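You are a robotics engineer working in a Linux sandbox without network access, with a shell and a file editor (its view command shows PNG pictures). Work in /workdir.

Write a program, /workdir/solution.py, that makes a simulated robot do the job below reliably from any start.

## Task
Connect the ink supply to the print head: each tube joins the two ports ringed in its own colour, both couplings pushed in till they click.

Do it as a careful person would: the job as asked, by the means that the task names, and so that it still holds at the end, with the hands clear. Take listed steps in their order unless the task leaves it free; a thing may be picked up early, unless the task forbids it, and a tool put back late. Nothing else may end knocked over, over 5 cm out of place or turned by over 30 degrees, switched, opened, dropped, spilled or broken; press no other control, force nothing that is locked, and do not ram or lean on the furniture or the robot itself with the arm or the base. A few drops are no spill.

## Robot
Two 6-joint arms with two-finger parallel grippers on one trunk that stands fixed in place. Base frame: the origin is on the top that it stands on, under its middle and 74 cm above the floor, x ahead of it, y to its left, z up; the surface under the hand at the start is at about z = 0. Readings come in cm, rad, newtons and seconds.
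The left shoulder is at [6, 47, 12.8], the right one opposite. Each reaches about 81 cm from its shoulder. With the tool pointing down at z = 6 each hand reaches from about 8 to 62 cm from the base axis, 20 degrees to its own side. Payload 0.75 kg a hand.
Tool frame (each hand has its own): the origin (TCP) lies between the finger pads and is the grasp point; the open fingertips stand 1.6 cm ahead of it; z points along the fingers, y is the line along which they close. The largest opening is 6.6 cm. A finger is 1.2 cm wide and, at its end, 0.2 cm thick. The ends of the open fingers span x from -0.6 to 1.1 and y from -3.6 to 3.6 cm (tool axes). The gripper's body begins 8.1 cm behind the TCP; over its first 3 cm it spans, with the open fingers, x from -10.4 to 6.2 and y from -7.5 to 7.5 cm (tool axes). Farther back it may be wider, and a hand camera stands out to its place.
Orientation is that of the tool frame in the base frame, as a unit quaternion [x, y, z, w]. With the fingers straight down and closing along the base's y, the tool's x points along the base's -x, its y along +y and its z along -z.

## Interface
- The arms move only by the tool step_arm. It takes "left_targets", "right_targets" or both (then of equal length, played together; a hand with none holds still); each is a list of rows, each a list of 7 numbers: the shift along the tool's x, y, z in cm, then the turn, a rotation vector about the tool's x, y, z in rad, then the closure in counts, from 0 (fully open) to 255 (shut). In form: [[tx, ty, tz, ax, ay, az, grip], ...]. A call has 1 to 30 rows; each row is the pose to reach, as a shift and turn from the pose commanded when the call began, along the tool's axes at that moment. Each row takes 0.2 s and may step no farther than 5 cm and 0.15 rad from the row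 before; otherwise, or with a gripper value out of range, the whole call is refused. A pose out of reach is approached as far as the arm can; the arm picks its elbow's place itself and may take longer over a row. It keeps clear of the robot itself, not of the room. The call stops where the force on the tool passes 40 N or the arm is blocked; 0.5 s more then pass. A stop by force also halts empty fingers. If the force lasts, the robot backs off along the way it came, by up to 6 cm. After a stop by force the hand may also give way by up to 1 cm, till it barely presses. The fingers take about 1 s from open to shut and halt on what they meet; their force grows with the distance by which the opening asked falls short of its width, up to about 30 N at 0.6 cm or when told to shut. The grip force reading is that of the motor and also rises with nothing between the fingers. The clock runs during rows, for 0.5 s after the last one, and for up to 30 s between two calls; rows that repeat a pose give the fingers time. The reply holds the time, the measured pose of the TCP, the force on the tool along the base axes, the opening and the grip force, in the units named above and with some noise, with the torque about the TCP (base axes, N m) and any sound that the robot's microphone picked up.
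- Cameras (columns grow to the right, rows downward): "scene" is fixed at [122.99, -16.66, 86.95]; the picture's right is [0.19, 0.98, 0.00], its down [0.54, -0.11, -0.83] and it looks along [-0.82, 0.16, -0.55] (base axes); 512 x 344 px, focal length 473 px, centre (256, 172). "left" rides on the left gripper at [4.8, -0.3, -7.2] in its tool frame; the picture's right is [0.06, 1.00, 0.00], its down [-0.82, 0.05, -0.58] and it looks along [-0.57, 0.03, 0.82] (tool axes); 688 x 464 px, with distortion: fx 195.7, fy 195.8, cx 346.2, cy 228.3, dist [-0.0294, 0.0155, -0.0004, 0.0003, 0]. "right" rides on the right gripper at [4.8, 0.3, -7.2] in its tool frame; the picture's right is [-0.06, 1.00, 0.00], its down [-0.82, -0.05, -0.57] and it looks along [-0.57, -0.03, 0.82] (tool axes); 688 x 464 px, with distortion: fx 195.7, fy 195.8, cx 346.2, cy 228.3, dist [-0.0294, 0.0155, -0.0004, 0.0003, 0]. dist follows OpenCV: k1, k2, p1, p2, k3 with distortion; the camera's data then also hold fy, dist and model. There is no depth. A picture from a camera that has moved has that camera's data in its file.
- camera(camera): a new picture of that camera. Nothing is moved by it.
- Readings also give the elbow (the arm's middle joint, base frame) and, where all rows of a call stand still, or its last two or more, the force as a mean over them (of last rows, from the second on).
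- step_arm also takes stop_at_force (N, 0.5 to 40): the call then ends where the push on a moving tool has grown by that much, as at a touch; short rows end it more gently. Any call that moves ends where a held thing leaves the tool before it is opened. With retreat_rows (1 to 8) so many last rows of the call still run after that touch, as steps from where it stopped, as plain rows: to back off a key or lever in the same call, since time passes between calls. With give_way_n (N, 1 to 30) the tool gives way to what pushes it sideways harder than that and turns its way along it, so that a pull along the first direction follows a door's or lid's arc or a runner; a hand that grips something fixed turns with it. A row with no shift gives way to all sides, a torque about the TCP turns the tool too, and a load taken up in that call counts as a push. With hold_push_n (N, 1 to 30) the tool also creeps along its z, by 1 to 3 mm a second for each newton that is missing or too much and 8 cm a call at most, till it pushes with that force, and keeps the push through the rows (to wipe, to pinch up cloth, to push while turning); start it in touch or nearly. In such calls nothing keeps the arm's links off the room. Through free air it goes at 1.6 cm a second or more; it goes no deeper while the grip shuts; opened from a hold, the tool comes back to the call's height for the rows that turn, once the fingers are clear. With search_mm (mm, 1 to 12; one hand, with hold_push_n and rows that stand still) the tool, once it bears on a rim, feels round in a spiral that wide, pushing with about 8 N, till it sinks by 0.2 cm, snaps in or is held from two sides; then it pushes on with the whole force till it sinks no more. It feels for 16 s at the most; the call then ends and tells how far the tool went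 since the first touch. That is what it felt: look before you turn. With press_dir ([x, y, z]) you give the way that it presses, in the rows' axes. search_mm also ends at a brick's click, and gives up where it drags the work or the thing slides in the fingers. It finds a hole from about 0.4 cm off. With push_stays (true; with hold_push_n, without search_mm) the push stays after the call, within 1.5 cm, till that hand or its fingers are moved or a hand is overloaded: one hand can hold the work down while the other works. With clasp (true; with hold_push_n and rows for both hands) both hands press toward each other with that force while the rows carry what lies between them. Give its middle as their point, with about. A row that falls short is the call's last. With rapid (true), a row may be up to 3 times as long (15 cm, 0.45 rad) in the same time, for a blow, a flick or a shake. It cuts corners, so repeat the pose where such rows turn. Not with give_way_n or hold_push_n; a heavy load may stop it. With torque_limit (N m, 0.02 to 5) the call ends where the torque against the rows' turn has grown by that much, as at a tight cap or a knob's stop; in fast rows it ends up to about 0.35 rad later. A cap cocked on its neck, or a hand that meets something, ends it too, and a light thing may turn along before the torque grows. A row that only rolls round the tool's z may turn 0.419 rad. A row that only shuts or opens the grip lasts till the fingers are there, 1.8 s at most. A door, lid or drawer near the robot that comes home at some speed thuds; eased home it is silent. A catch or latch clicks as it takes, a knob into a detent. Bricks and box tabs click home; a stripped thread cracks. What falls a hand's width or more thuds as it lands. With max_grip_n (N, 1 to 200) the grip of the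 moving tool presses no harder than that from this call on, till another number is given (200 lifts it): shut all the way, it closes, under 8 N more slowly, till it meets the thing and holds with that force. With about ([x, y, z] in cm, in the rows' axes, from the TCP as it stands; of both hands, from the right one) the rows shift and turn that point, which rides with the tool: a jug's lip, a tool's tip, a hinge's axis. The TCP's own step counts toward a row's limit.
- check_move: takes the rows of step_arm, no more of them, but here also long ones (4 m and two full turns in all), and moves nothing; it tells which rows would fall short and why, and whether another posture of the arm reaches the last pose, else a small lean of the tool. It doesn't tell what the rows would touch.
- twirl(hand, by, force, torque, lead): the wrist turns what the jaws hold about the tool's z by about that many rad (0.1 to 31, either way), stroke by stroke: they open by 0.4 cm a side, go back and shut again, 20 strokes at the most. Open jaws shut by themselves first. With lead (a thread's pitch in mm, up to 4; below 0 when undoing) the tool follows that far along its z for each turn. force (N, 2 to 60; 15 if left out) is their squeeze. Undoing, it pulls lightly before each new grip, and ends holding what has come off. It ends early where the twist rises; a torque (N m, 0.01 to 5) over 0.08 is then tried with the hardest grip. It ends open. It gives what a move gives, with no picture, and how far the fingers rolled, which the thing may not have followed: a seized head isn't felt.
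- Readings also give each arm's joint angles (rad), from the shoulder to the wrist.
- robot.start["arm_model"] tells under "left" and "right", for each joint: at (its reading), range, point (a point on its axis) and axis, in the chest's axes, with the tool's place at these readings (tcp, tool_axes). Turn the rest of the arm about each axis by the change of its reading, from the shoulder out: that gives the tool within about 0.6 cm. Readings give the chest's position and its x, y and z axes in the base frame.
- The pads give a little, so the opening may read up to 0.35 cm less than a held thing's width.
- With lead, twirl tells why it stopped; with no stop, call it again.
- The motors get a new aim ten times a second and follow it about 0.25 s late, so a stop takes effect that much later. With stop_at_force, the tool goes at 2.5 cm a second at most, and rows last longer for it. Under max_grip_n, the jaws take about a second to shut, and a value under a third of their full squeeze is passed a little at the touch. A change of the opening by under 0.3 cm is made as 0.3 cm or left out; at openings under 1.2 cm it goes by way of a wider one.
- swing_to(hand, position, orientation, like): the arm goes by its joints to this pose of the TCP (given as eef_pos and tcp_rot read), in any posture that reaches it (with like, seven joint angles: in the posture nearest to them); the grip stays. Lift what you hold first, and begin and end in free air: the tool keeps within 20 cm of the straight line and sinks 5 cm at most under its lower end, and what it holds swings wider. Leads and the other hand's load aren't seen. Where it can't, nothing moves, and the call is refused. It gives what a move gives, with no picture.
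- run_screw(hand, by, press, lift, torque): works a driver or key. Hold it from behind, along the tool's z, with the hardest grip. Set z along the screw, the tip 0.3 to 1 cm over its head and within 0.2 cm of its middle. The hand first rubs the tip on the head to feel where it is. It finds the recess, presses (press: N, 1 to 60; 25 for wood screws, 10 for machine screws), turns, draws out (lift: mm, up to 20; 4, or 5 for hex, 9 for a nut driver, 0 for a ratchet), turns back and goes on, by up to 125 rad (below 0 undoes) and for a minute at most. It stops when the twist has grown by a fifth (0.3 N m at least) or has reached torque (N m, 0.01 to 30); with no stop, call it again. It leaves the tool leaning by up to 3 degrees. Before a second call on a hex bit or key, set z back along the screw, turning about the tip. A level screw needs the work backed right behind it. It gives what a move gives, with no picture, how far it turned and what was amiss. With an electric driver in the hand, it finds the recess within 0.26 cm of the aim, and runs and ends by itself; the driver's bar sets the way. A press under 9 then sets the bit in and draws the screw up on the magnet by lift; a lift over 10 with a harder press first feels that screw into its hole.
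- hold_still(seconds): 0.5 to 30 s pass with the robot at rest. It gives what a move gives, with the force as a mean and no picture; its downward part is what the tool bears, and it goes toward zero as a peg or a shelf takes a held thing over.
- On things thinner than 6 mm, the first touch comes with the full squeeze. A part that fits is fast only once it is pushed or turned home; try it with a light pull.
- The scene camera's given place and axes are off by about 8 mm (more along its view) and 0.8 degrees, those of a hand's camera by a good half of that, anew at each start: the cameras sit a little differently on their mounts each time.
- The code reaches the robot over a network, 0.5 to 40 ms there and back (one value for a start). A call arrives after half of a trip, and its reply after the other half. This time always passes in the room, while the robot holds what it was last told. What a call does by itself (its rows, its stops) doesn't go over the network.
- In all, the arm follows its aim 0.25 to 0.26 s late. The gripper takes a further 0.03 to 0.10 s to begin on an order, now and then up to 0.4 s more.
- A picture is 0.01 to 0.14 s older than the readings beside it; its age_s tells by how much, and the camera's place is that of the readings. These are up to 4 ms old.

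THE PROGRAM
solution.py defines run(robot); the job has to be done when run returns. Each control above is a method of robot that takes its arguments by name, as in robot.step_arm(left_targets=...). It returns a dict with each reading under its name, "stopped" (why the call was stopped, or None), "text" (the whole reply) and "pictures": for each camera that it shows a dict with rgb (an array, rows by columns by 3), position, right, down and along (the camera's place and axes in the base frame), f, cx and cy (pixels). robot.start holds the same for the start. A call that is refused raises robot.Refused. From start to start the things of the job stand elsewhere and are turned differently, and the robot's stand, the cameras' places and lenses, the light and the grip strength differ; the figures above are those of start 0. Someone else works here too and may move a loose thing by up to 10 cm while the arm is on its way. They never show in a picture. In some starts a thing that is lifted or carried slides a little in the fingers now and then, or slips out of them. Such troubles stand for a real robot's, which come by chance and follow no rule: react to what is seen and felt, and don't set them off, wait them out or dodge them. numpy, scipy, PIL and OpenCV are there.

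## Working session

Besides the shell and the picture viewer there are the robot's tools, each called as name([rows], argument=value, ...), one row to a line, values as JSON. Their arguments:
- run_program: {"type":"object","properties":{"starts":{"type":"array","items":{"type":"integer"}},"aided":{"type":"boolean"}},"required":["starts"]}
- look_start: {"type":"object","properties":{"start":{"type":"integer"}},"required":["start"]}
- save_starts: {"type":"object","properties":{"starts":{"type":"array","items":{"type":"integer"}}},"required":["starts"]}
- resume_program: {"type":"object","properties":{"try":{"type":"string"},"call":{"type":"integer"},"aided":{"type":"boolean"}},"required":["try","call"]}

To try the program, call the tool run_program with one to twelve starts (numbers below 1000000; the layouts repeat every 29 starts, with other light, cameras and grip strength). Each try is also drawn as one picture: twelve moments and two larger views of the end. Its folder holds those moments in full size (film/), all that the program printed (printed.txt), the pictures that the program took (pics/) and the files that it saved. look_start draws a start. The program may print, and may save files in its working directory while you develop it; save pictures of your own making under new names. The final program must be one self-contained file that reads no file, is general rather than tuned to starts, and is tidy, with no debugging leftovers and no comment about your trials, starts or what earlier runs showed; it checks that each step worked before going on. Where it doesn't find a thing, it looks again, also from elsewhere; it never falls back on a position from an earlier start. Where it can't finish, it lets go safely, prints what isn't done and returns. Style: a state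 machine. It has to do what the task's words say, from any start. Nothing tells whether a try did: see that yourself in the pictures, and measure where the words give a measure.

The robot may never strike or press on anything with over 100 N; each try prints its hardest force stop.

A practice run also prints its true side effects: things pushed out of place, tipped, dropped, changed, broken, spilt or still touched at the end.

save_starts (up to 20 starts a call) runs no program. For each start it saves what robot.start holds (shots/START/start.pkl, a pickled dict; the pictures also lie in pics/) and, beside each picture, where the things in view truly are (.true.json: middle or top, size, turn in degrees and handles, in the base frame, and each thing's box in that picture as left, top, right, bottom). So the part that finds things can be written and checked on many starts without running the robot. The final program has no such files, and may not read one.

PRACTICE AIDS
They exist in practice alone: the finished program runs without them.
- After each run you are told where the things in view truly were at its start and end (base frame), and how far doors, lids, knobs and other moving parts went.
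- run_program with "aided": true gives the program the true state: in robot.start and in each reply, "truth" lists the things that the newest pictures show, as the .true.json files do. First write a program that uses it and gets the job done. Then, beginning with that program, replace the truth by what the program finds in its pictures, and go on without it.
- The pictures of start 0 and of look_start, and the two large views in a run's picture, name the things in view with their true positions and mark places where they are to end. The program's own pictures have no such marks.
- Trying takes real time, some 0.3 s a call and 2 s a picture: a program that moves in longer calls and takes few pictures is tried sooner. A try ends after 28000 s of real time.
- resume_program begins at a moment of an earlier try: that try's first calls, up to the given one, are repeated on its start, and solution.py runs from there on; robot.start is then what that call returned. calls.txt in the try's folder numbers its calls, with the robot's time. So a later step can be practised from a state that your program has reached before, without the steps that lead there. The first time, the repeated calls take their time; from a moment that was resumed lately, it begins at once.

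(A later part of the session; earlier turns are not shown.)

View /workdir/v/b.png

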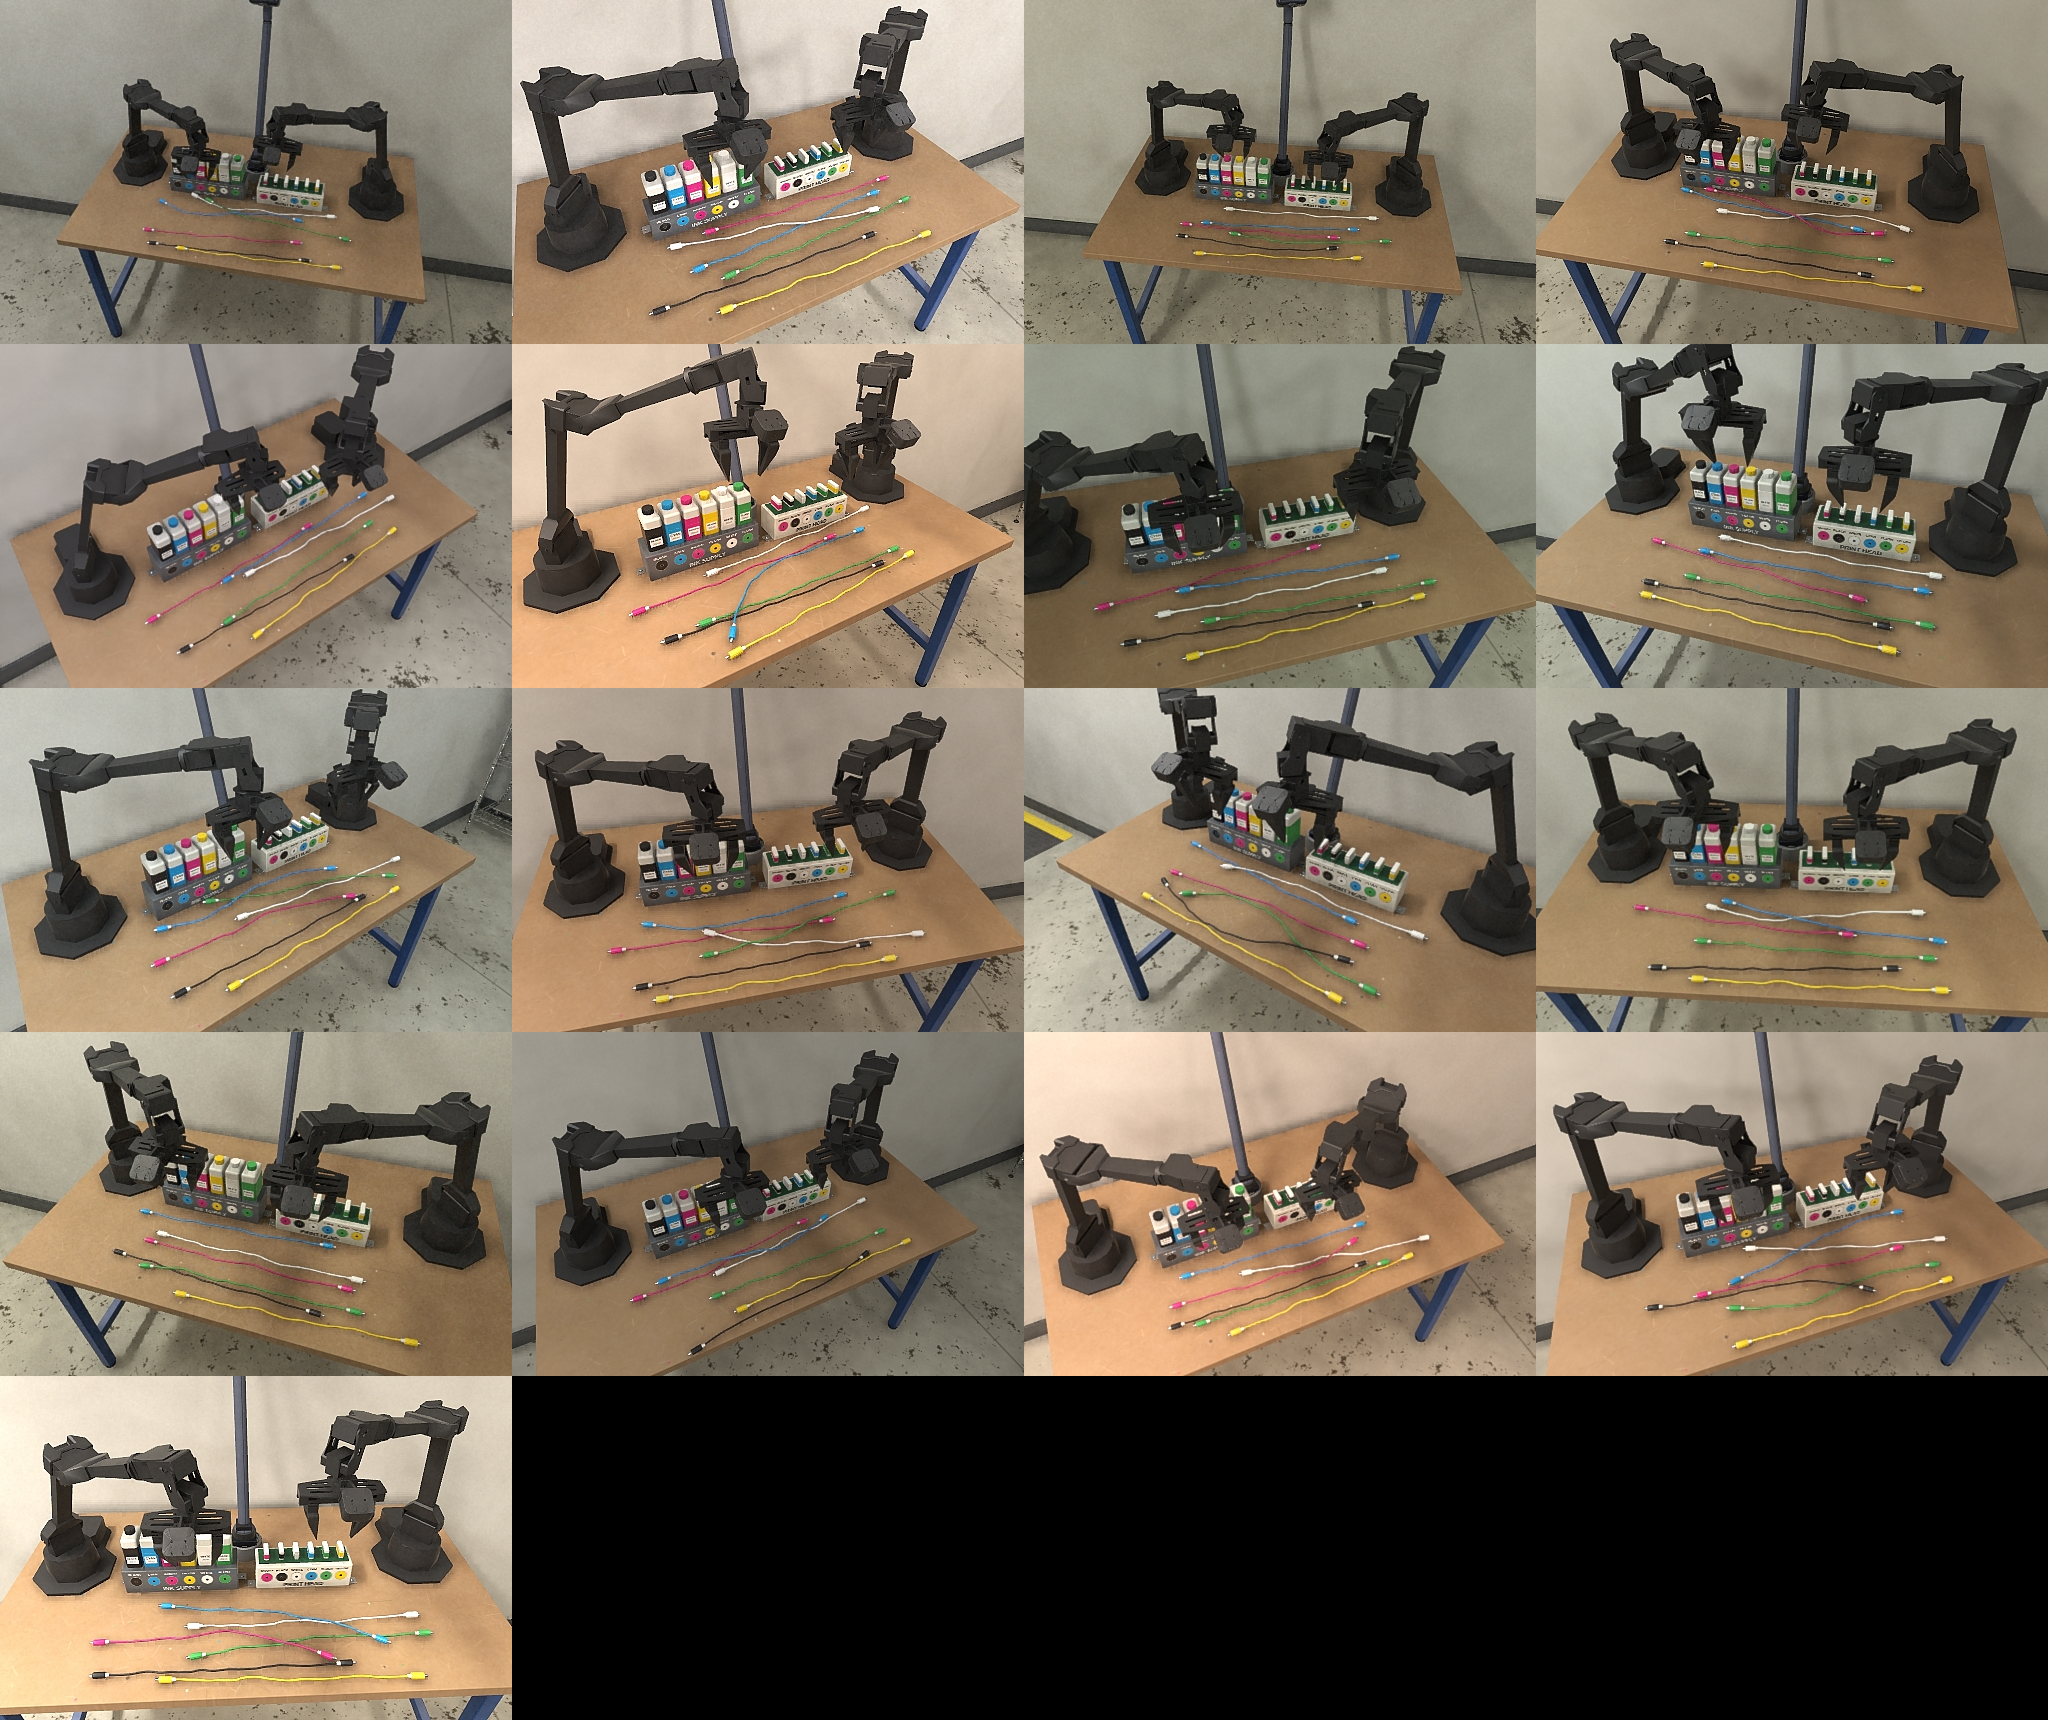

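```bash
mkdir -p /workdir/dev; cd /workdir; cat > dev/base.py <<'EOF'
import numpy as np, time, pickle
from scipy.spatial.transform import Rotation as Rot

def tool_rot(heading, tilt):
    """tool x heads along `heading` (rad, base yaw); fingers lean that way by tilt"""
    h=np.array([np.cos(heading),np.sin(heading),0.]); u=np.array([0,0,1.])
    x=h*np.cos(tilt)+u*np.sin(tilt); z=h*np.sin(tilt)-u*np.cos(tilt)
    return np.column_stack([x,np.cross(z,x),z])

class Rig:
    def __init__(s,robot):
        s.r=robot; s.last=robot.start; s.grip={'left':0,'right':0}; s.log=[]
    def pose(s,h):
        return np.array(s.last[h+'_eef_pos'],float), Rot.from_quat(s.last[h+'_tcp_rot']).as_matrix()
    def rows(s,h,p,R,step=3.0,astep=0.12,n=None):
        p0,R0=s.pose(h)
        d=R0.T@(np.array(p)-p0); w=Rot.from_matrix(R0.T@R).as_rotvec()
        n=n or int(max(1,np.ceil(np.linalg.norm(d)/step),np.ceil(np.linalg.norm(w)/astep)))
        return [list(d*k/n)+list(w*k/n)+[s.grip[h]] for k in range(1,n+1)]
    def go(s,h,p,R,step=3.0,**kw):
        rows=s.rows(h,p,R,step)
        t=time.time()
        s.last=s.r.step_arm(**{h+'_targets':rows},**kw)
        p1,R1=s.pose(h)
        print('go',h,np.round(p,2),'err',np.round(p1-p,2),np.round(np.degrees(Rot.from_matrix(R1@R.T).as_rotvec()),1),s.last['stopped'],'F',s.last[h+'_contact_force'],'t',s.last['time'],'rt %.1f'%(time.time()-t),list(s.last.get('pictures',{})))
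    def shot(s,c,name=''):
        t=time.time()
        r=s.r.camera(camera=c)
        p=r['pictures'][c]
        s.log.append(dict(name=name,cam=c,pic=p,read={k:v for k,v in s.last.items() if k!='pictures'}))
        print('shot',c,name,'rt %.1f'%(time.time()-t), list(r.keys()) if len(s.log)==1 else '')
        return p
    def save(s):
        pickle.dump(s.log,open('log.pkl','wb'))
EOF
cat > dev/e1.py <<'EOF'
def run(robot):
    g=Rig(robot)
    D=np.radians
    g.go('left',[28,18,18],tool_rot(D(180),D(45)))
    print(g.last['text'])
    g.go('right',[28,-18,18],tool_rot(D(180),D(45)))
    g.shot('left');g.shot('right');g.shot('scene')
    for h,sg in (('left',1),('right',-1)):
        for p,t in (([24,15,12],55),([22,20,12],55),([20,15,8],35),([17,15,7],35),([30,22,20],20),([30,22,20],35)):
            g.go(h,[p[0],p[1]*sg,p[2]],tool_rot(D(180),D(t)))
            g.shot(h)
    g.shot('scene')
    g.save()
EOF
cat dev/base.py dev/e1.py > solution.py
```

```text
(no output)
```

run_program(starts=[11], aided=true)

```text
start 11: the program ran to its end; ended at 19 s after 30 calls; force stops 0; side effects: none; picture: runs/003_start11/film.png
truly, at the start (base frame, cm): yellow ink tube middle [42.1, -1.0, 0.3]; yellow coupling middle [42.2, -27.2, 0.7], turned -180.0 degrees; yellow coupling middle [42.2, 25.3, 0.7], turned 0.0 degrees; black ink tube middle [38.0, -2.1, 0.3]; black coupling middle [37.9, -28.4, 0.7], turned 180.0 degrees; black coupling middle [38.3, 24.2, 0.7], turned -1.0 degrees; green ink tube middle [35.8, 10.9, 0.3]; green coupling middle [34.8, -15.3, 0.7], turned 178.0 degrees; green coupling middle [36.7, 37.2, 0.7], turned 179.0 degrees; pink ink tube middle [30.8, 4.7, 0.3]; pink coupling middle [30.6, -21.6, 0.7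], turned 0.0 degrees; pink coupling middle [30.8, 30.9, 0.7], turned 180.0 degrees; white ink tube middle [21.2, 10.8, 0.3]; white coupling middle [22.5, -15.4, 0.7], turned -164.0 degrees; white coupling middle [19.9, 37.1, 0.7], turned 2.0 degrees; blue ink tube middle [25.4, -1.7, 0.3]
truly, at the end (base frame, cm): yellow ink tube middle [42.1, -1.0, 0.3]; yellow coupling middle [42.2, -27.2, 0.7], turned -180.0 degrees; yellow coupling middle [42.2, 25.3, 0.7], turned 0.0 degrees; black ink tube middle [38.0, -2.1, 0.3]; black coupling middle [37.9, -28.4, 0.7], turned 180.0 degrees; black coupling middle [38.3, 24.2, 0.7], turned -1.0 degrees; green ink tube middle [35.8, 10.9, 0.3]; green coupling middle [34.8, -15.3, 0.7], turned 178.0 degrees; green coupling middle [36.7, 37.2, 0.7], turned 179.0 degrees; pink ink tube middle [30.8, 4.7, 0.3]; pink coupling middle [30.6, -21.6, 0.7], turned 0.0 degrees; pink coupling middle [30.8, 30.9, 0.7], turned 180.0 degrees; white ink tube middle [21.2, 10.8, 0.3]; white coupling middle [22.5, -15.4, 0.7], turned -164.0 degrees; white coupling middle [19.9, 37.1, 0.7], turned 2.0 degrees; blue ink tube middle [25.4, -1.7, 0.3]
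ne F [0.0, -0.7, 2.2] t 1.9 rt 2.6 []
time: 1.9
left_eef_pos: [28.13, 17.78, 18.35]
left_tcp_rot: [0.0, 0.928, -0.003, -0.374]
left_contact_force: [0.0, -0.7, 2.2]
left_wrist_torque: [-0.02, -0.34, 0.16]
left_opening: 6.61
left_grip_force: 0.0
left_joint angles: [0.681, 0.386, 0.0, 1.372, 0.497, 1.974, 0.737]
left_elbow: [19.1, 36.4, 38.3]
right_eef_pos: [31.15, -16.56, 25.75]
right_tcp_rot: [-0.003, 1.0, -0.005, -0.004]
right_contact_force: [-0.7, 0.4, -0.6]
right_wrist_torque: [-0.02, -0.09, -0.04]
right_opening: 6.61
right_grip_force: 0.2
right_joint angles: [0.881, 0.14, 0.0, 1.297, 0.0, 1.721, 0.874]
right_elbow: [12.41, -39.21, 41.7]
left joints allow a turn about the tool's z of: [3.665, -2.269]
chest position: [-0.02, 0.02, 12.79]
chest axes: [[1.0, 0.0, 0.0], [0.0, 1.0, 0.0], [0.0, 0.0, 1.0]]
go right [ 28 -18  18] err [0.18 0.14 0.38] [ 0.3 -1.1 -0.1] None F [1.1, 1.9, 3.1] t 3.9 rt 1.7 []
shot left  rt 1.2 ['stopped', 'text', 'taken', 'truth', 'pictures']
shot right  rt 0.8 
shot scene  rt 0.5 
go left [24 15 12] err [0.01 0.3  0.06] [ 0.   0.  -0.2] None F [1.9, -0.6, 4.1] t 5.1 rt 1.4 []
shot left  rt 1.1 
go left [22 20 12] err [-0.05 -0.19 -0.55] [ 0.8  1.4 -0. ] None F [9.1, -7.7, -2.0] t 6.0 rt 0.9 []
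shot left  rt 0.9 
go left [20 15  8] err [0.02 0.24 0.09] [-0.1  0.2  0. ] None F [7.0, -9.6, -2.5] t 7.4 rt 1.2 []
shot left  rt 1.1 
go left [17 15  7] err [0.47 0.07 0.16] [-0.3 -0.8  0.2] None F [10.1, -9.2, 0.2] t 8.4 rt 1.1 []
shot left  rt 1.0 
go left [30 22 20] err [-0.53 -0.32 -0.78] [0.5 1.1 0. ] None F [1.6, -2.3, -5.5] t 10.4 rt 1.8 []
shot left  rt 1.3 
go left [30 22 20] err [-0.1   0.26  0.83] [-0.5 -1.3 -0.2] None F [-9.5, 5.7, -4.8] t 11.5 rt 1.2 []
shot left  rt 1.2 
go right [ 24 -15  12] err [ 0.09 -0.18  0.21] [ 0.  -0.1  0.3] None F [1.9, 1.7, 4.4] t 12.7 rt 1.3 []
shot right  rt 1.1 
go right [ 22 -20  12] err [-0.01  0.23 -0.79] [-0.8  1.3  0. ] None F [9.1, 9.0, -3.2] t 13.6 rt 0.9 []
shot right  rt 1.0 
go right [ 20 -15   8] err [-0.13 -0.05  0.2 ] [0.1 0.2 0.1] None F [7.4, 9.8, -3.0] t 14.9 rt 1.1 []
shot right  rt 1.0 
go right [ 17 -15   7] err [ 0.61 -0.07  0.09] [ 0.3 -0.9 -0.7] None F [8.3, 9.0, -1.7] t 16.0 rt 1.0 []
shot right  rt 1.2 
go right [ 30 -22  20] err [-0.63  0.1  -0.53] [-0.4  1.1  0.3] None F [0.6, -0.2, -6.2] t 17.9 rt 2.2 []
shot right  rt 1.1 
go right [ 30 -22  20] err [-0.03 -0.07  0.66] [ 0.5 -1.2  0.3] None F [-10.8, -6.9, -5.4] t 19.1 rt 1.2 []
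shot right  rt 1.1 
shot scene  rt 0.5
```

```bash
cd /workdir; ls runs/003_start11 runs/003_start11/*/; cat runs/003_start11/calls.txt | head; cat > dev/mont.py <<'EOF'
import sys
from PIL import Image, ImageDraw
def mont(files,out,cols=3,scale=1.0,crop=None):
    ims=[Image.open(f).convert('RGB') for f in files]
    if crop: ims=[m.crop(crop) for m in ims]
    ims=[m.resize((int(m.width*scale),int(m.height*scale)),Image.BICUBIC) for m in ims]
    w=max(m.width for m in ims);h=max(m.height for m in ims)
    W=Image.new('RGB',(w*cols,h*((len(ims)+cols-1)//cols)))
    for i,m in enumerate(ims):
        ImageDraw.Draw(m).text((3,3),files[i].split('/')[-1],fill=(255,255,0))
        W.paste(m,(w*(i%cols),h*(i//cols)))
    W.save(out)
if __name__=='__main__':
    crop=None if sys.argv[3]=='-' else tuple(map(int,sys.argv[3].split(',')))
    mont(sys.argv[4:],'/workdir/v/m.png',int(sys.argv[1]),float(sys.argv[2]),crop)
EOF
python3 dev/mont.py 3 1 0,0,688,300 runs/003_start11/pics/*left.png runs/003_start11/pics/*right.png
```

```text
runs/003_start11:
calls.txt
film
film.png
log.pkl
pics
printed.txt
solution.py

runs/003_start11/film/:
00_0s.png
01_0s.png
02_4s.png
03_4s.png
04_10s.png
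05_10s.png
06_16s.png
07_16s.png
08_19s.png
09_19s.png
10_19s.png
11_19s.png

runs/003_start11/pics/:
000_left.json
000_left.png
000_right.json
000_right.png
000_scene.json
000_scene.png
003_left.json
003_left.png
004_right.json
004_right.png
005_scene.json
005_scene.png
007_left.json
007_left.png
009_left.json
009_left.png
011_left.json
011_left.png
013_left.json
013_left.png
016_left.json
016_left.png
018_left.json
018_left.png
020_right.json
020_right.png
022_right.json
022_right.png
024_right.json
024_right.png
027_right.json
027_right.png
029_right.json
029_right.png
031_right.json
031_right.png
032_scene.json
032_scene.png
1 1.9 s step_arm
2 3.9 s step_arm
3 3.9 s camera
4 3.9 s camera
5 4.0 s camera
6 5.1 s step_arm
7 5.1 s camera
8 6.0 s step_arm
9 6.0 s camera
10 7.4 s step_arm
```

View /workdir/v/m.png

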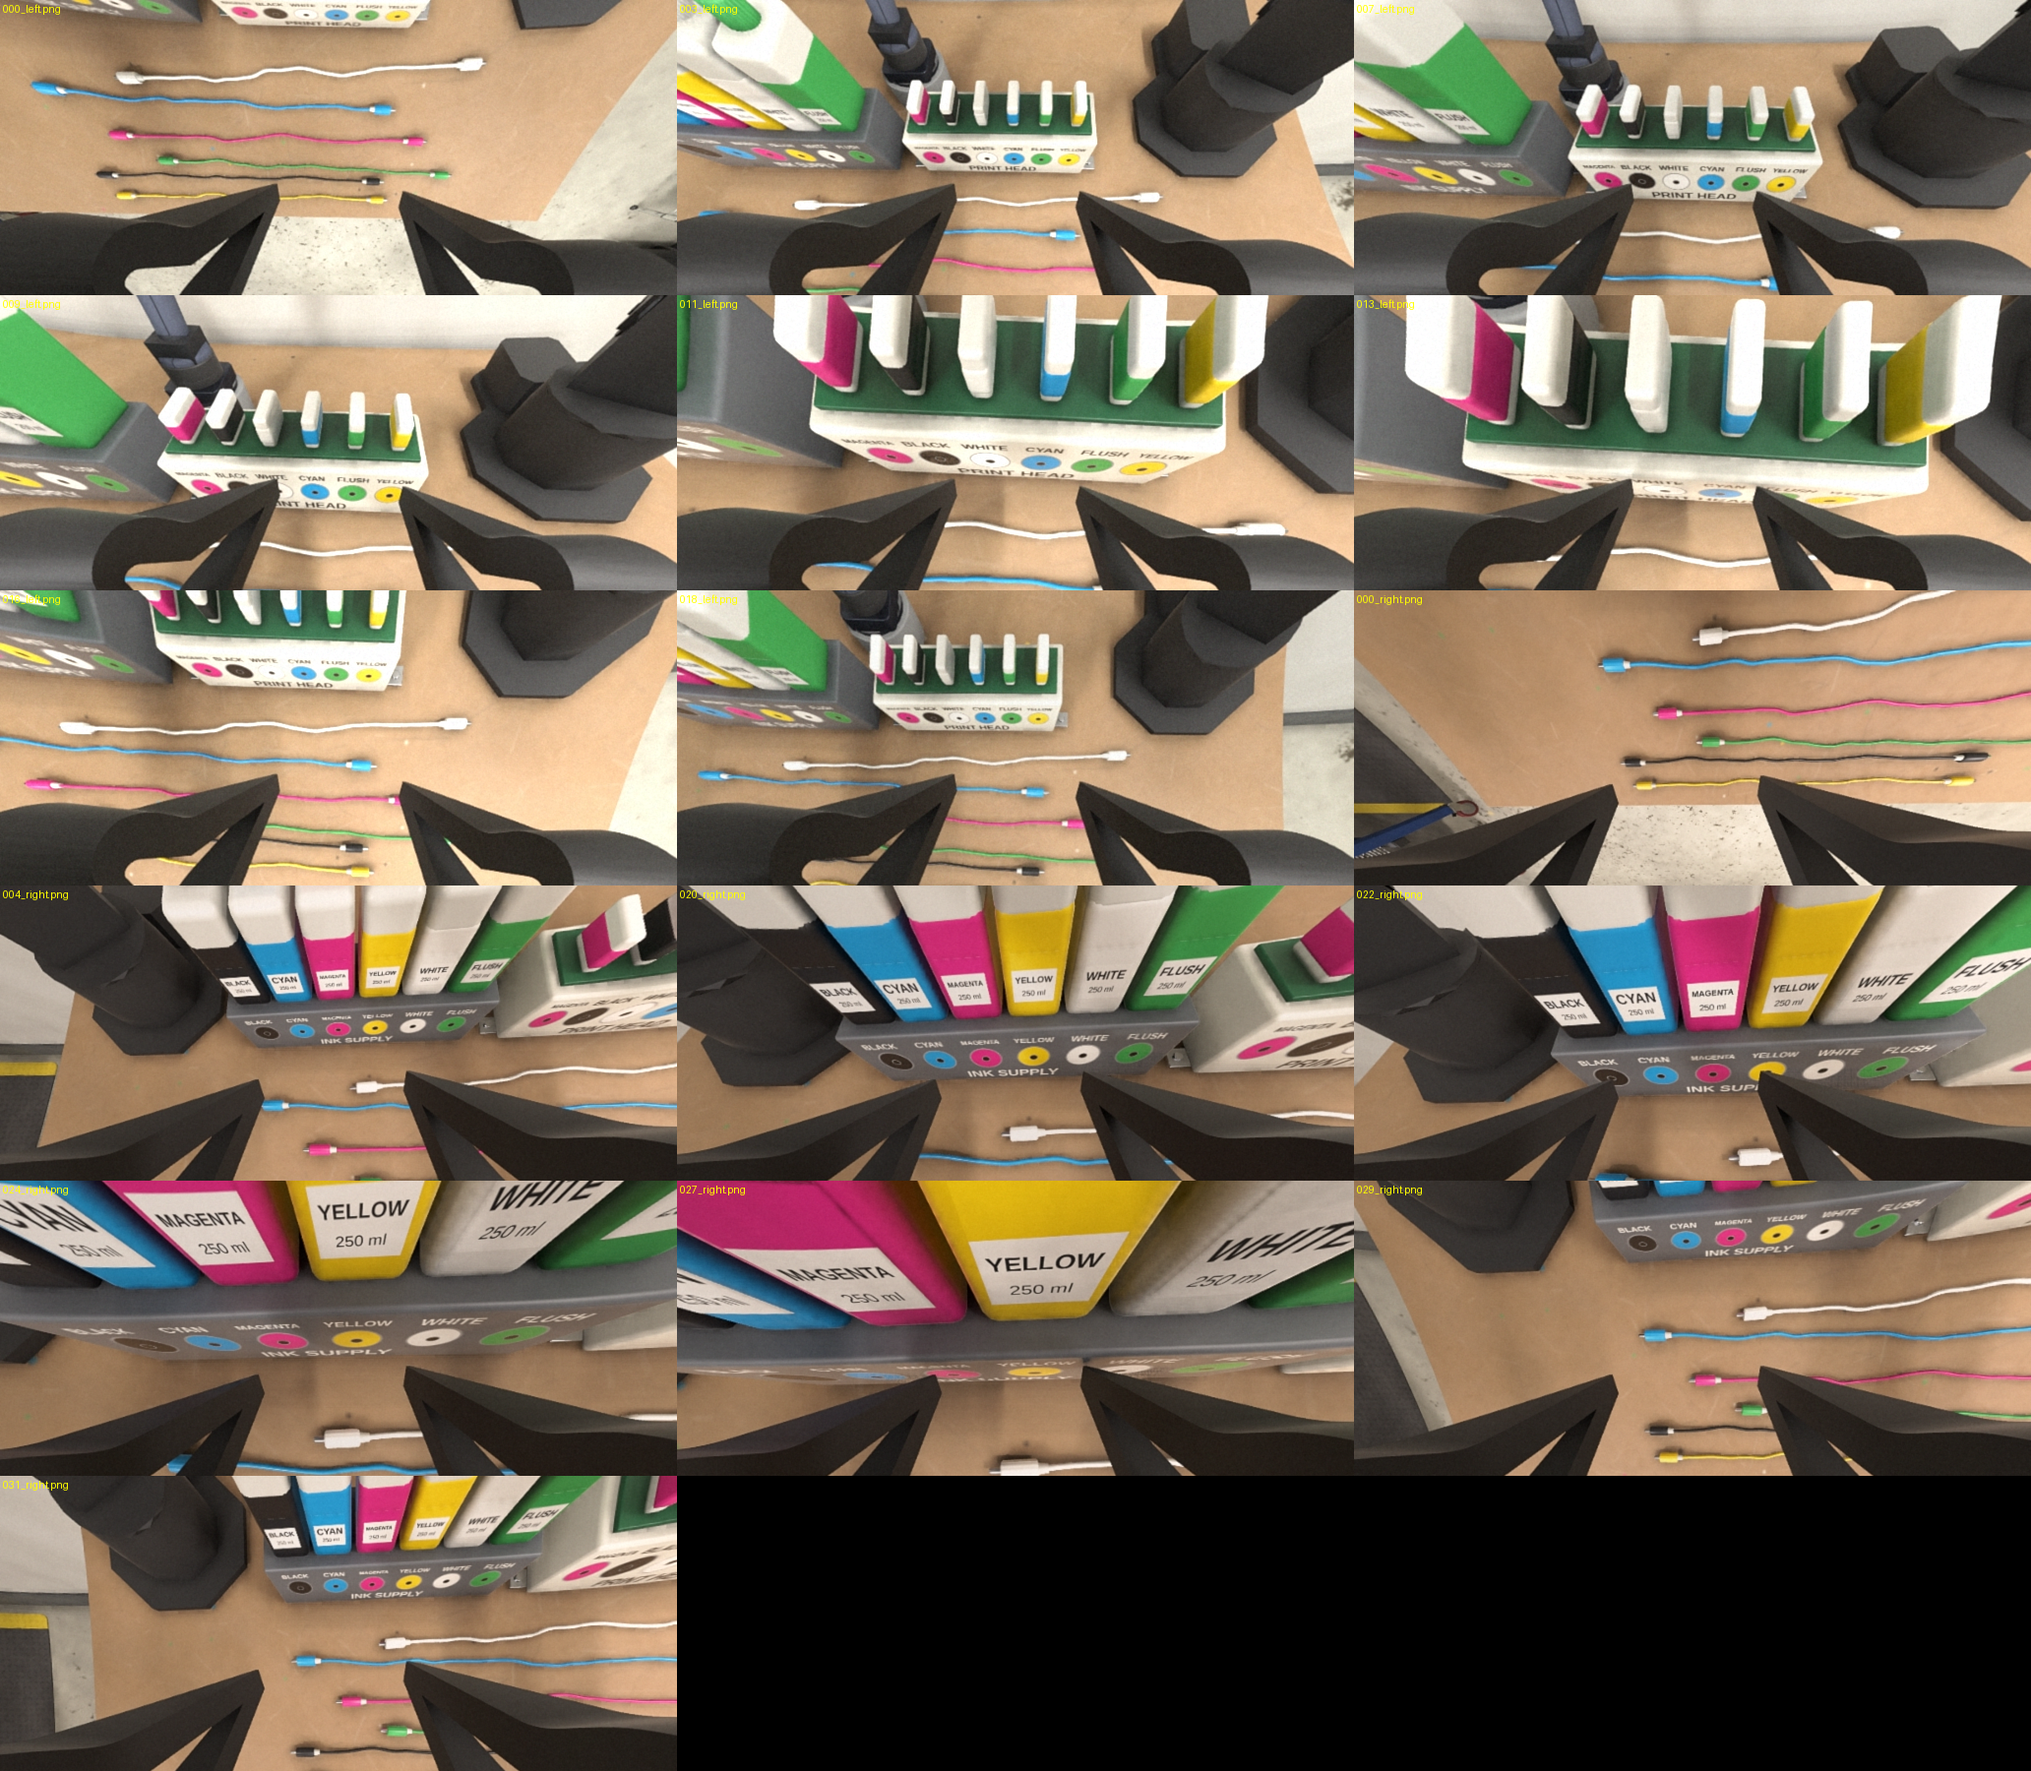

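```bash
cd /workdir; python3 -c "
from PIL import Image
p='runs/003_start11/pics/'
W=Image.new('RGB',(1800,1000))
W.paste(Image.open(p+'011_left.png').crop((160,120,520,200)).resize((1800,400),Image.BICUBIC),(0,0))
W.paste(Image.open(p+'020_right.png').crop((160,140,520,200)).resize((1800,300),Image.BICUBIC),(0,400))
W.paste(Image.open(p+'024_right.png').crop((310,240,410,277)).resize((800,296),Image.BICUBIC),(0,700))
W.paste(Image.open(p+'029_right.png').crop((280,140,380,177)).resize((800,296),Image.BICUBIC),(800,700))
W.save('v/a.png')
"; python3 -c "
import pickle
L=pickle.load(open('/workdir/runs/003_start11/log.pkl','rb'))
print(L[0]['read']['truth'][:3]); print(set(t['name'] for l in L for t in l['read'].get('truth',[])))
print(L[0]['read'].keys())
"
```

```text
[{'name': 'yellow ink tube', 'centre': [42.1, -1.0, 0.3], 'corners': [[42.2, -25.2, 0.7], [42.2, -25.2, 0.7], [42.2, 23.2, 0.7], [42.2, 23.2, 0.7]], 'top_z': 0.7}, {'name': 'yellow coupling', 'centre': [42.2, -27.2, 0.7], 'size': [1.4, 1.4, 4.4], 'yaw': -180.0, 'tilt': 90, 'foot_top_z': [0.0, 1.4]}, {'name': 'yellow coupling', 'centre': [42.2, 25.3, 0.7], 'size': [1.4, 1.4, 4.4], 'yaw': 0.0, 'tilt': 90, 'foot_top_z': [0.0, 1.4]}]
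{'pink ink tube', 'green coupling', 'black coupling', 'white ink tube', 'blue ink tube', 'white coupling', 'green ink tube', 'pink coupling', 'yellow ink tube', 'black ink tube', 'yellow coupling'}
dict_keys(['stopped', 'text', 'time', 'left_eef_pos', 'left_tcp_rot', 'left_contact_force', 'left_wrist_torque', 'left_opening', 'left_grip_force', 'left_joint angles', 'left_elbow', 'right_eef_pos', 'right_tcp_rot', 'right_contact_force', 'right_wrist_torque', 'right_opening', 'right_grip_force', 'right_joint angles', 'right_elbow', "right joints allow a turn about the tool's z of", 'chest position', 'chest axes', 'truth'])
```

View /workdir/v/a.png

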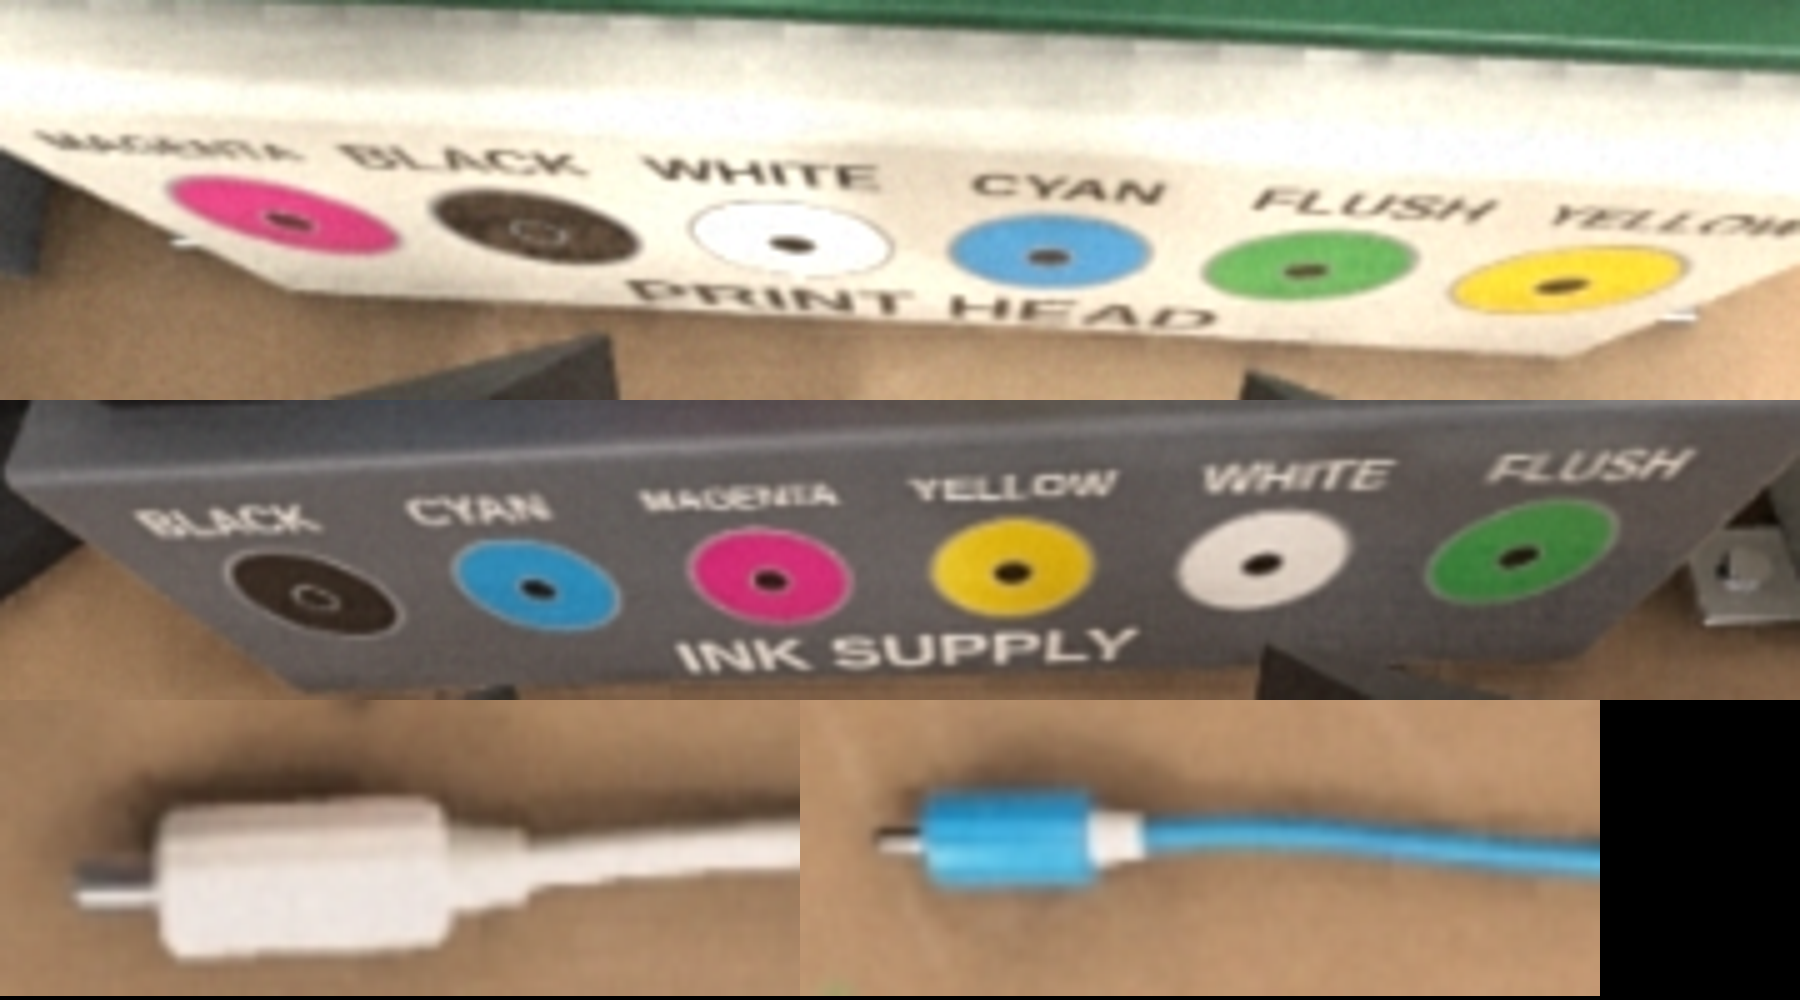

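```bash
cd /workdir; cat > dev/tri.py <<'EOF'
import pickle, numpy as np, cv2
L=pickle.load(open('/workdir/runs/003_start11/log.pkl','rb'))
def ray(p,uv):
    K=np.array([[p['f'],0,p['cx']],[0,p.get('fy',p['f']),p['cy']],[0,0,1]])
    n=cv2.undistortPoints(np.array(uv,float).reshape(-1,1,2),K,np.array(p.get('dist',np.zeros(5)),float)).reshape(-1,2)
    d=n[:,:1]*p['right']+n[:,1:]*p['down']+p['along']
    return d/np.linalg.norm(d,axis=1,keepdims=True)
def holes(p,guess):
    g=cv2.GaussianBlur(p['rgb'].max(2).astype(float),(0,0),0.7)
    out=[]
    for u,v in guess:
        w=g[v-3:v+4,u-4:u+5]; j,i=np.unravel_index(w.argmin(),w.shape); v2=v-3+j;u2=u-4+i
        w=g[v2-3:v2+4,u2-4:u2+5]; w=np.clip(w.min()+.6*(np.median(w)-w.min())-w,0,None)
        yy,xx=np.mgrid[v2-3:v2+4,u2-4:u2+5]
        out.append(((w*xx).sum()/w.sum(),(w*yy).sum()/w.sum()))
    return np.array(out)
G={0:[(245,160),(315,161),(342,161),(370,162),(398,162)],3:[(259,183),(327,185),(363,185),(398,186),(434,187)],5:[(218,164),(318,168),(369,171),(421,174),(472,177)],8:[(234,129),(286,129),(313,129),(340,130),(367,130)],7:[(216,81),(280,82),(311,83),(342,84),(374,86)]}
H={1:[(307,148),(344,146),(381,144),(419,143),(458,141)],9:[(268,177),(314,176),(363,174),(412,173),(464,171)],11:[(219,165),(289,163),(362,161),(440,159),(521,157)],13:[(337,61),(383,58),(430,55),(479,52),(530,48)],14:[(341,114),(378,112),(416,110),(454,109),(492,107)]}
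for S in (G,H):
    A=np.zeros((5,3,3));b=np.zeros((5,3));rs=[]
    for k,gs in S.items():
        p=L[k]['pic'];d=ray(p,holes(p,gs));rs.append((p['position'],d))
        for i in range(5):
            M=np.eye(3)-np.outer(d[i],d[i]);A[i]+=M;b[i]+=M@p['position']
    X=np.array([np.linalg.solve(A[i],b[i]) for i in range(5)])
    print(X.round(2),np.linalg.norm(np.diff(X,axis=0),axis=1).round(2))
    for o,d in rs: print(o,np.linalg.norm(np.cross(X-o,d),axis=1).round(2))
# scene camera: all starts, project candidates
EOF
python3 dev/tri.py
```

```text
[[17.    5.71  1.93]
 [16.65 13.43  2.04]
 [16.45 17.15  1.88]
 [16.4  20.96  2.04]
 [16.38 24.76  2.27]] [7.73 3.73 3.81 3.81]
[29.68 17.49 26.79] [1.67 0.13 0.1  0.06 0.04]
[27.2  14.94 20.08] [1.05 0.69 0.72 0.69 0.67]
[20.3  14.91 16.7 ] [1.02 0.79 0.65 0.56 0.49]
[29.98 22.03 29.46] [0.87 0.66 0.61 0.56 0.52]
[27.65 21.28 27.63] [0.66 0.73 0.72 0.71 0.68]
[[ 16.23 -22.49   5.27]
 [ 16.43 -18.09   5.49]
 [ 16.5  -13.69   5.46]
 [ 16.28  -8.94   4.91]
 [ 16.2   -4.02   4.6 ]] [4.41 4.4  4.79 4.94]
[ 29.72 -17.54  26.8 ] [0.11 0.14 0.14 0.08 0.01]
[ 27.23 -14.79  20.2 ] [0.26 0.3  0.32 0.32 0.34]
[ 20.1  -14.72  16.76] [0.27 0.3  0.34 0.29 0.17]
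[ 27.53 -21.49  27.83] [0.16 0.2  0.24 0.3  0.31]
[ 30.   -21.76  29.23] [0.11 0.12 0.19 0.26 0.23]
```

```bash
cd /workdir; cat > dev/scn.py <<'EOF'
import pickle, numpy as np, cv2, json
from scipy.optimize import least_squares
from scipy.spatial.transform import Rotation as Rot
def proj(p,X):
    d=X-p['position']; z=d@p['along']
    return np.stack([p['cx']+p['f']*(d@p['right'])/z,p['cy']+p['f']*(d@p['down'])/z],-1)
out=[]
for s in range(29):
    p=dict(pickle.load(open(f'shots/{s}/start.pkl','rb'))['pictures']['scene'])
    T=[t for t in json.load(open(f'shots/{s}/pics/000_scene.true.json'))['things'] if 'coupling' in t['name']]
    X=np.array([t['centre'] for t in T]);U=np.array([[(t['box'][0]+t['box'][2])/2,(t['box'][1]+t['box'][3])/2] for t in T])
    def mk(v):
        q=dict(p);R=Rot.from_rotvec(v[3:]).as_matrix()
        q['position']=p['position']+v[:3]
        for k in('right','down','along'):q[k]=R@p[k]
        return q
    r=least_squares(lambda v:np.r_[(proj(mk(v),X)-U).ravel()/.4,v[:3]/.8,v[3:]/.014],np.zeros(6))
    q=mk(r.x)
    ys=np.arange(-34,34,.08);zs=np.arange(12,-1,-.08)
    P=np.stack(np.broadcast_arrays(14.5,ys[None,:],zs[:,None]),-1)
    uv=proj(q,P).astype(np.float32)
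    im=cv2.remap(p['rgb'],uv[...,0],uv[...,1],cv2.INTER_CUBIC)
    for y in range(-30,31,10): im[:,int((y+34)/.08)]=(255,0,0)
    im[int(8/.08),::3]=(255,255,0)
    out.append(im[25:]); print(s,np.abs(proj(p,X)-U).mean().round(1),np.abs(proj(q,X)-U).mean().round(2),end='; ')
out.append(out[0]*0)
cv2.imwrite('v/a.png',np.hstack([np.vstack(out[:15]),np.vstack(out[15:])])[...,::-1])
EOF
python3 dev/scn.py
```

```text
0 5.3 0.21; 1 2.3 0.15; 2 2.5 0.18; 3 5.1 0.15; 4 2.5 0.24; 5 3.3 0.2; Traceback (most recent call last):
  File "/workdir/dev/scn.py", line 11, in <module>
    X=np.array([t['centre'] for t in T]);U=np.array([[(t['box'][0]+t['box'][2])/2,(t['box'][1]+t['box'][3])/2] for t in T])
                                                       ~^^^^^^^
KeyError: 'box'
```

View /workdir/v/a.png

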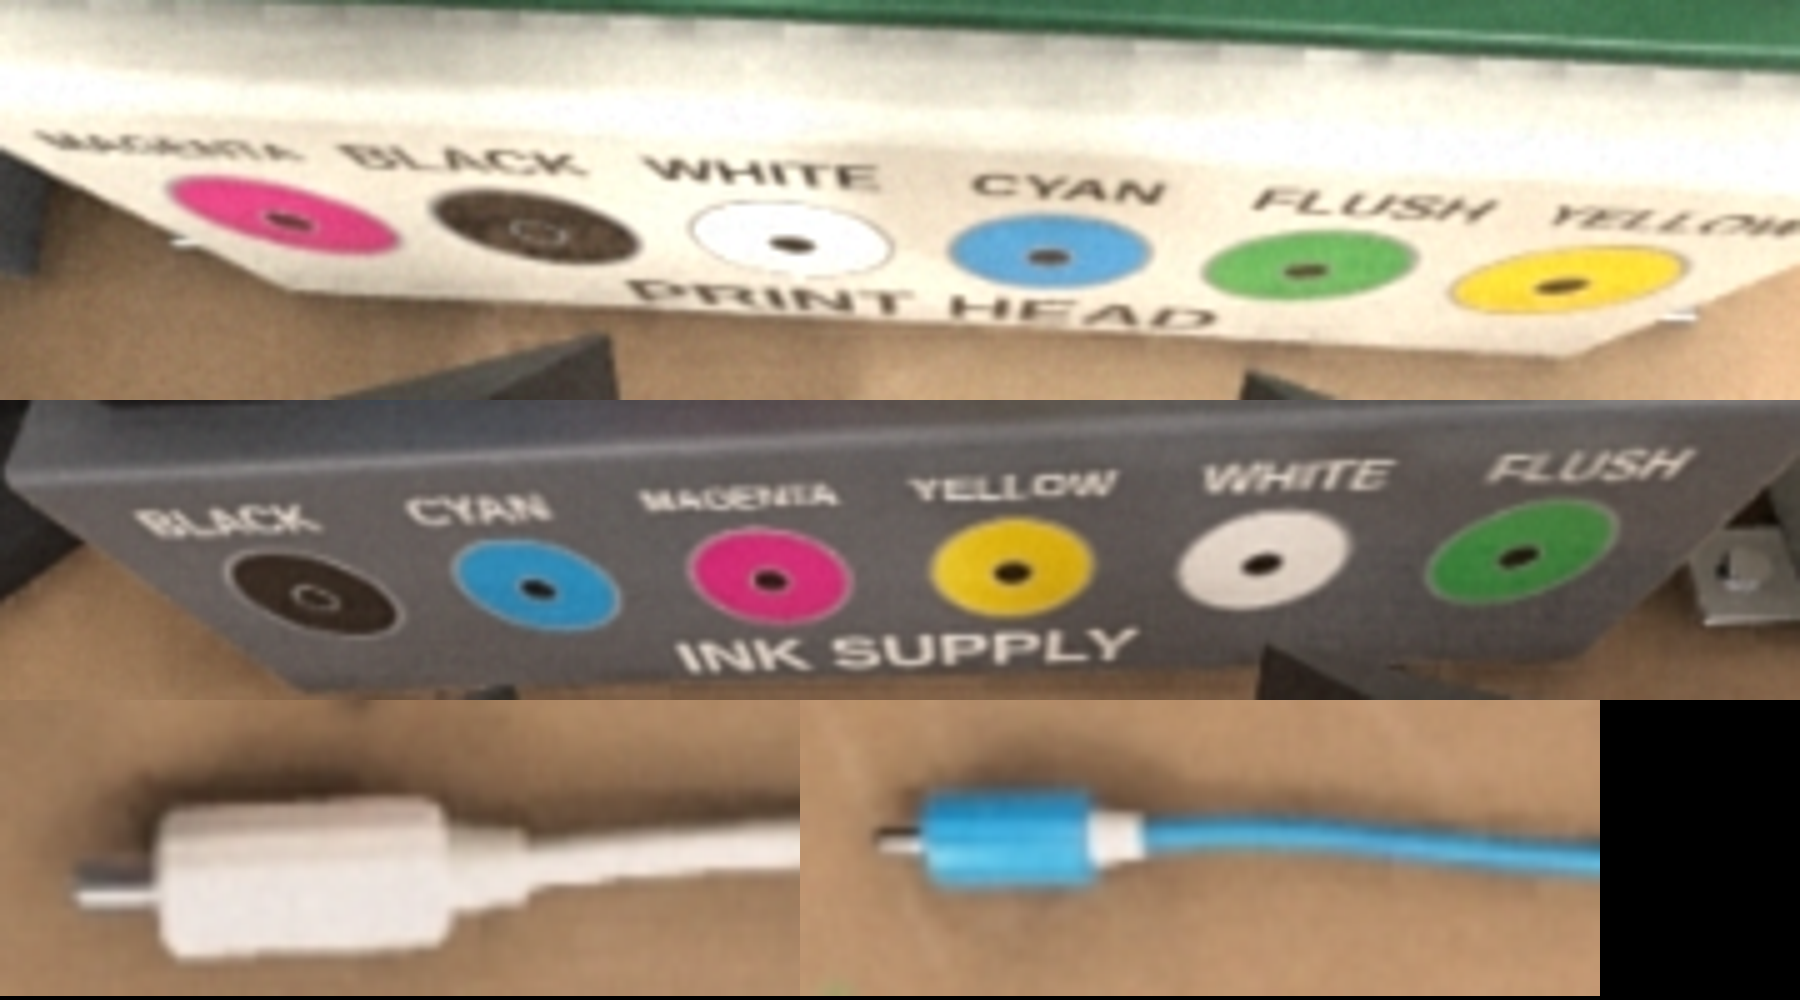

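```bash
cd /workdir; sed -i "s/if 'coupling' in t\['name'\]\]/if 'coupling' in t['name'] and 'box' in t]/" dev/scn.py; python3 dev/scn.py
```

```text
0 5.3 0.21; 1 2.3 0.15; 2 2.5 0.18; 3 5.1 0.15; 4 2.5 0.24; 5 3.3 0.2; 6 2.3 0.14; 7 6.2 0.13; 8 1.8 0.18; 9 2.8 0.19; 10 5.0 0.17; 11 1.0 0.15; 12 5.8 0.17; 13 1.0 0.13; 14 2.5 0.18; 15 3.0 0.12; 16 3.0 0.12; 17 1.8 0.18; 18 2.1 0.14; 19 1.4 0.17; 20 3.0 0.2; 21 1.6 0.14; 22 2.9 0.2; 23 2.7 0.16; 24 3.8 0.22; 25 4.3 0.22; 26 2.5 0.16; 27 1.4 0.19; 28 1.8 0.17; 
```

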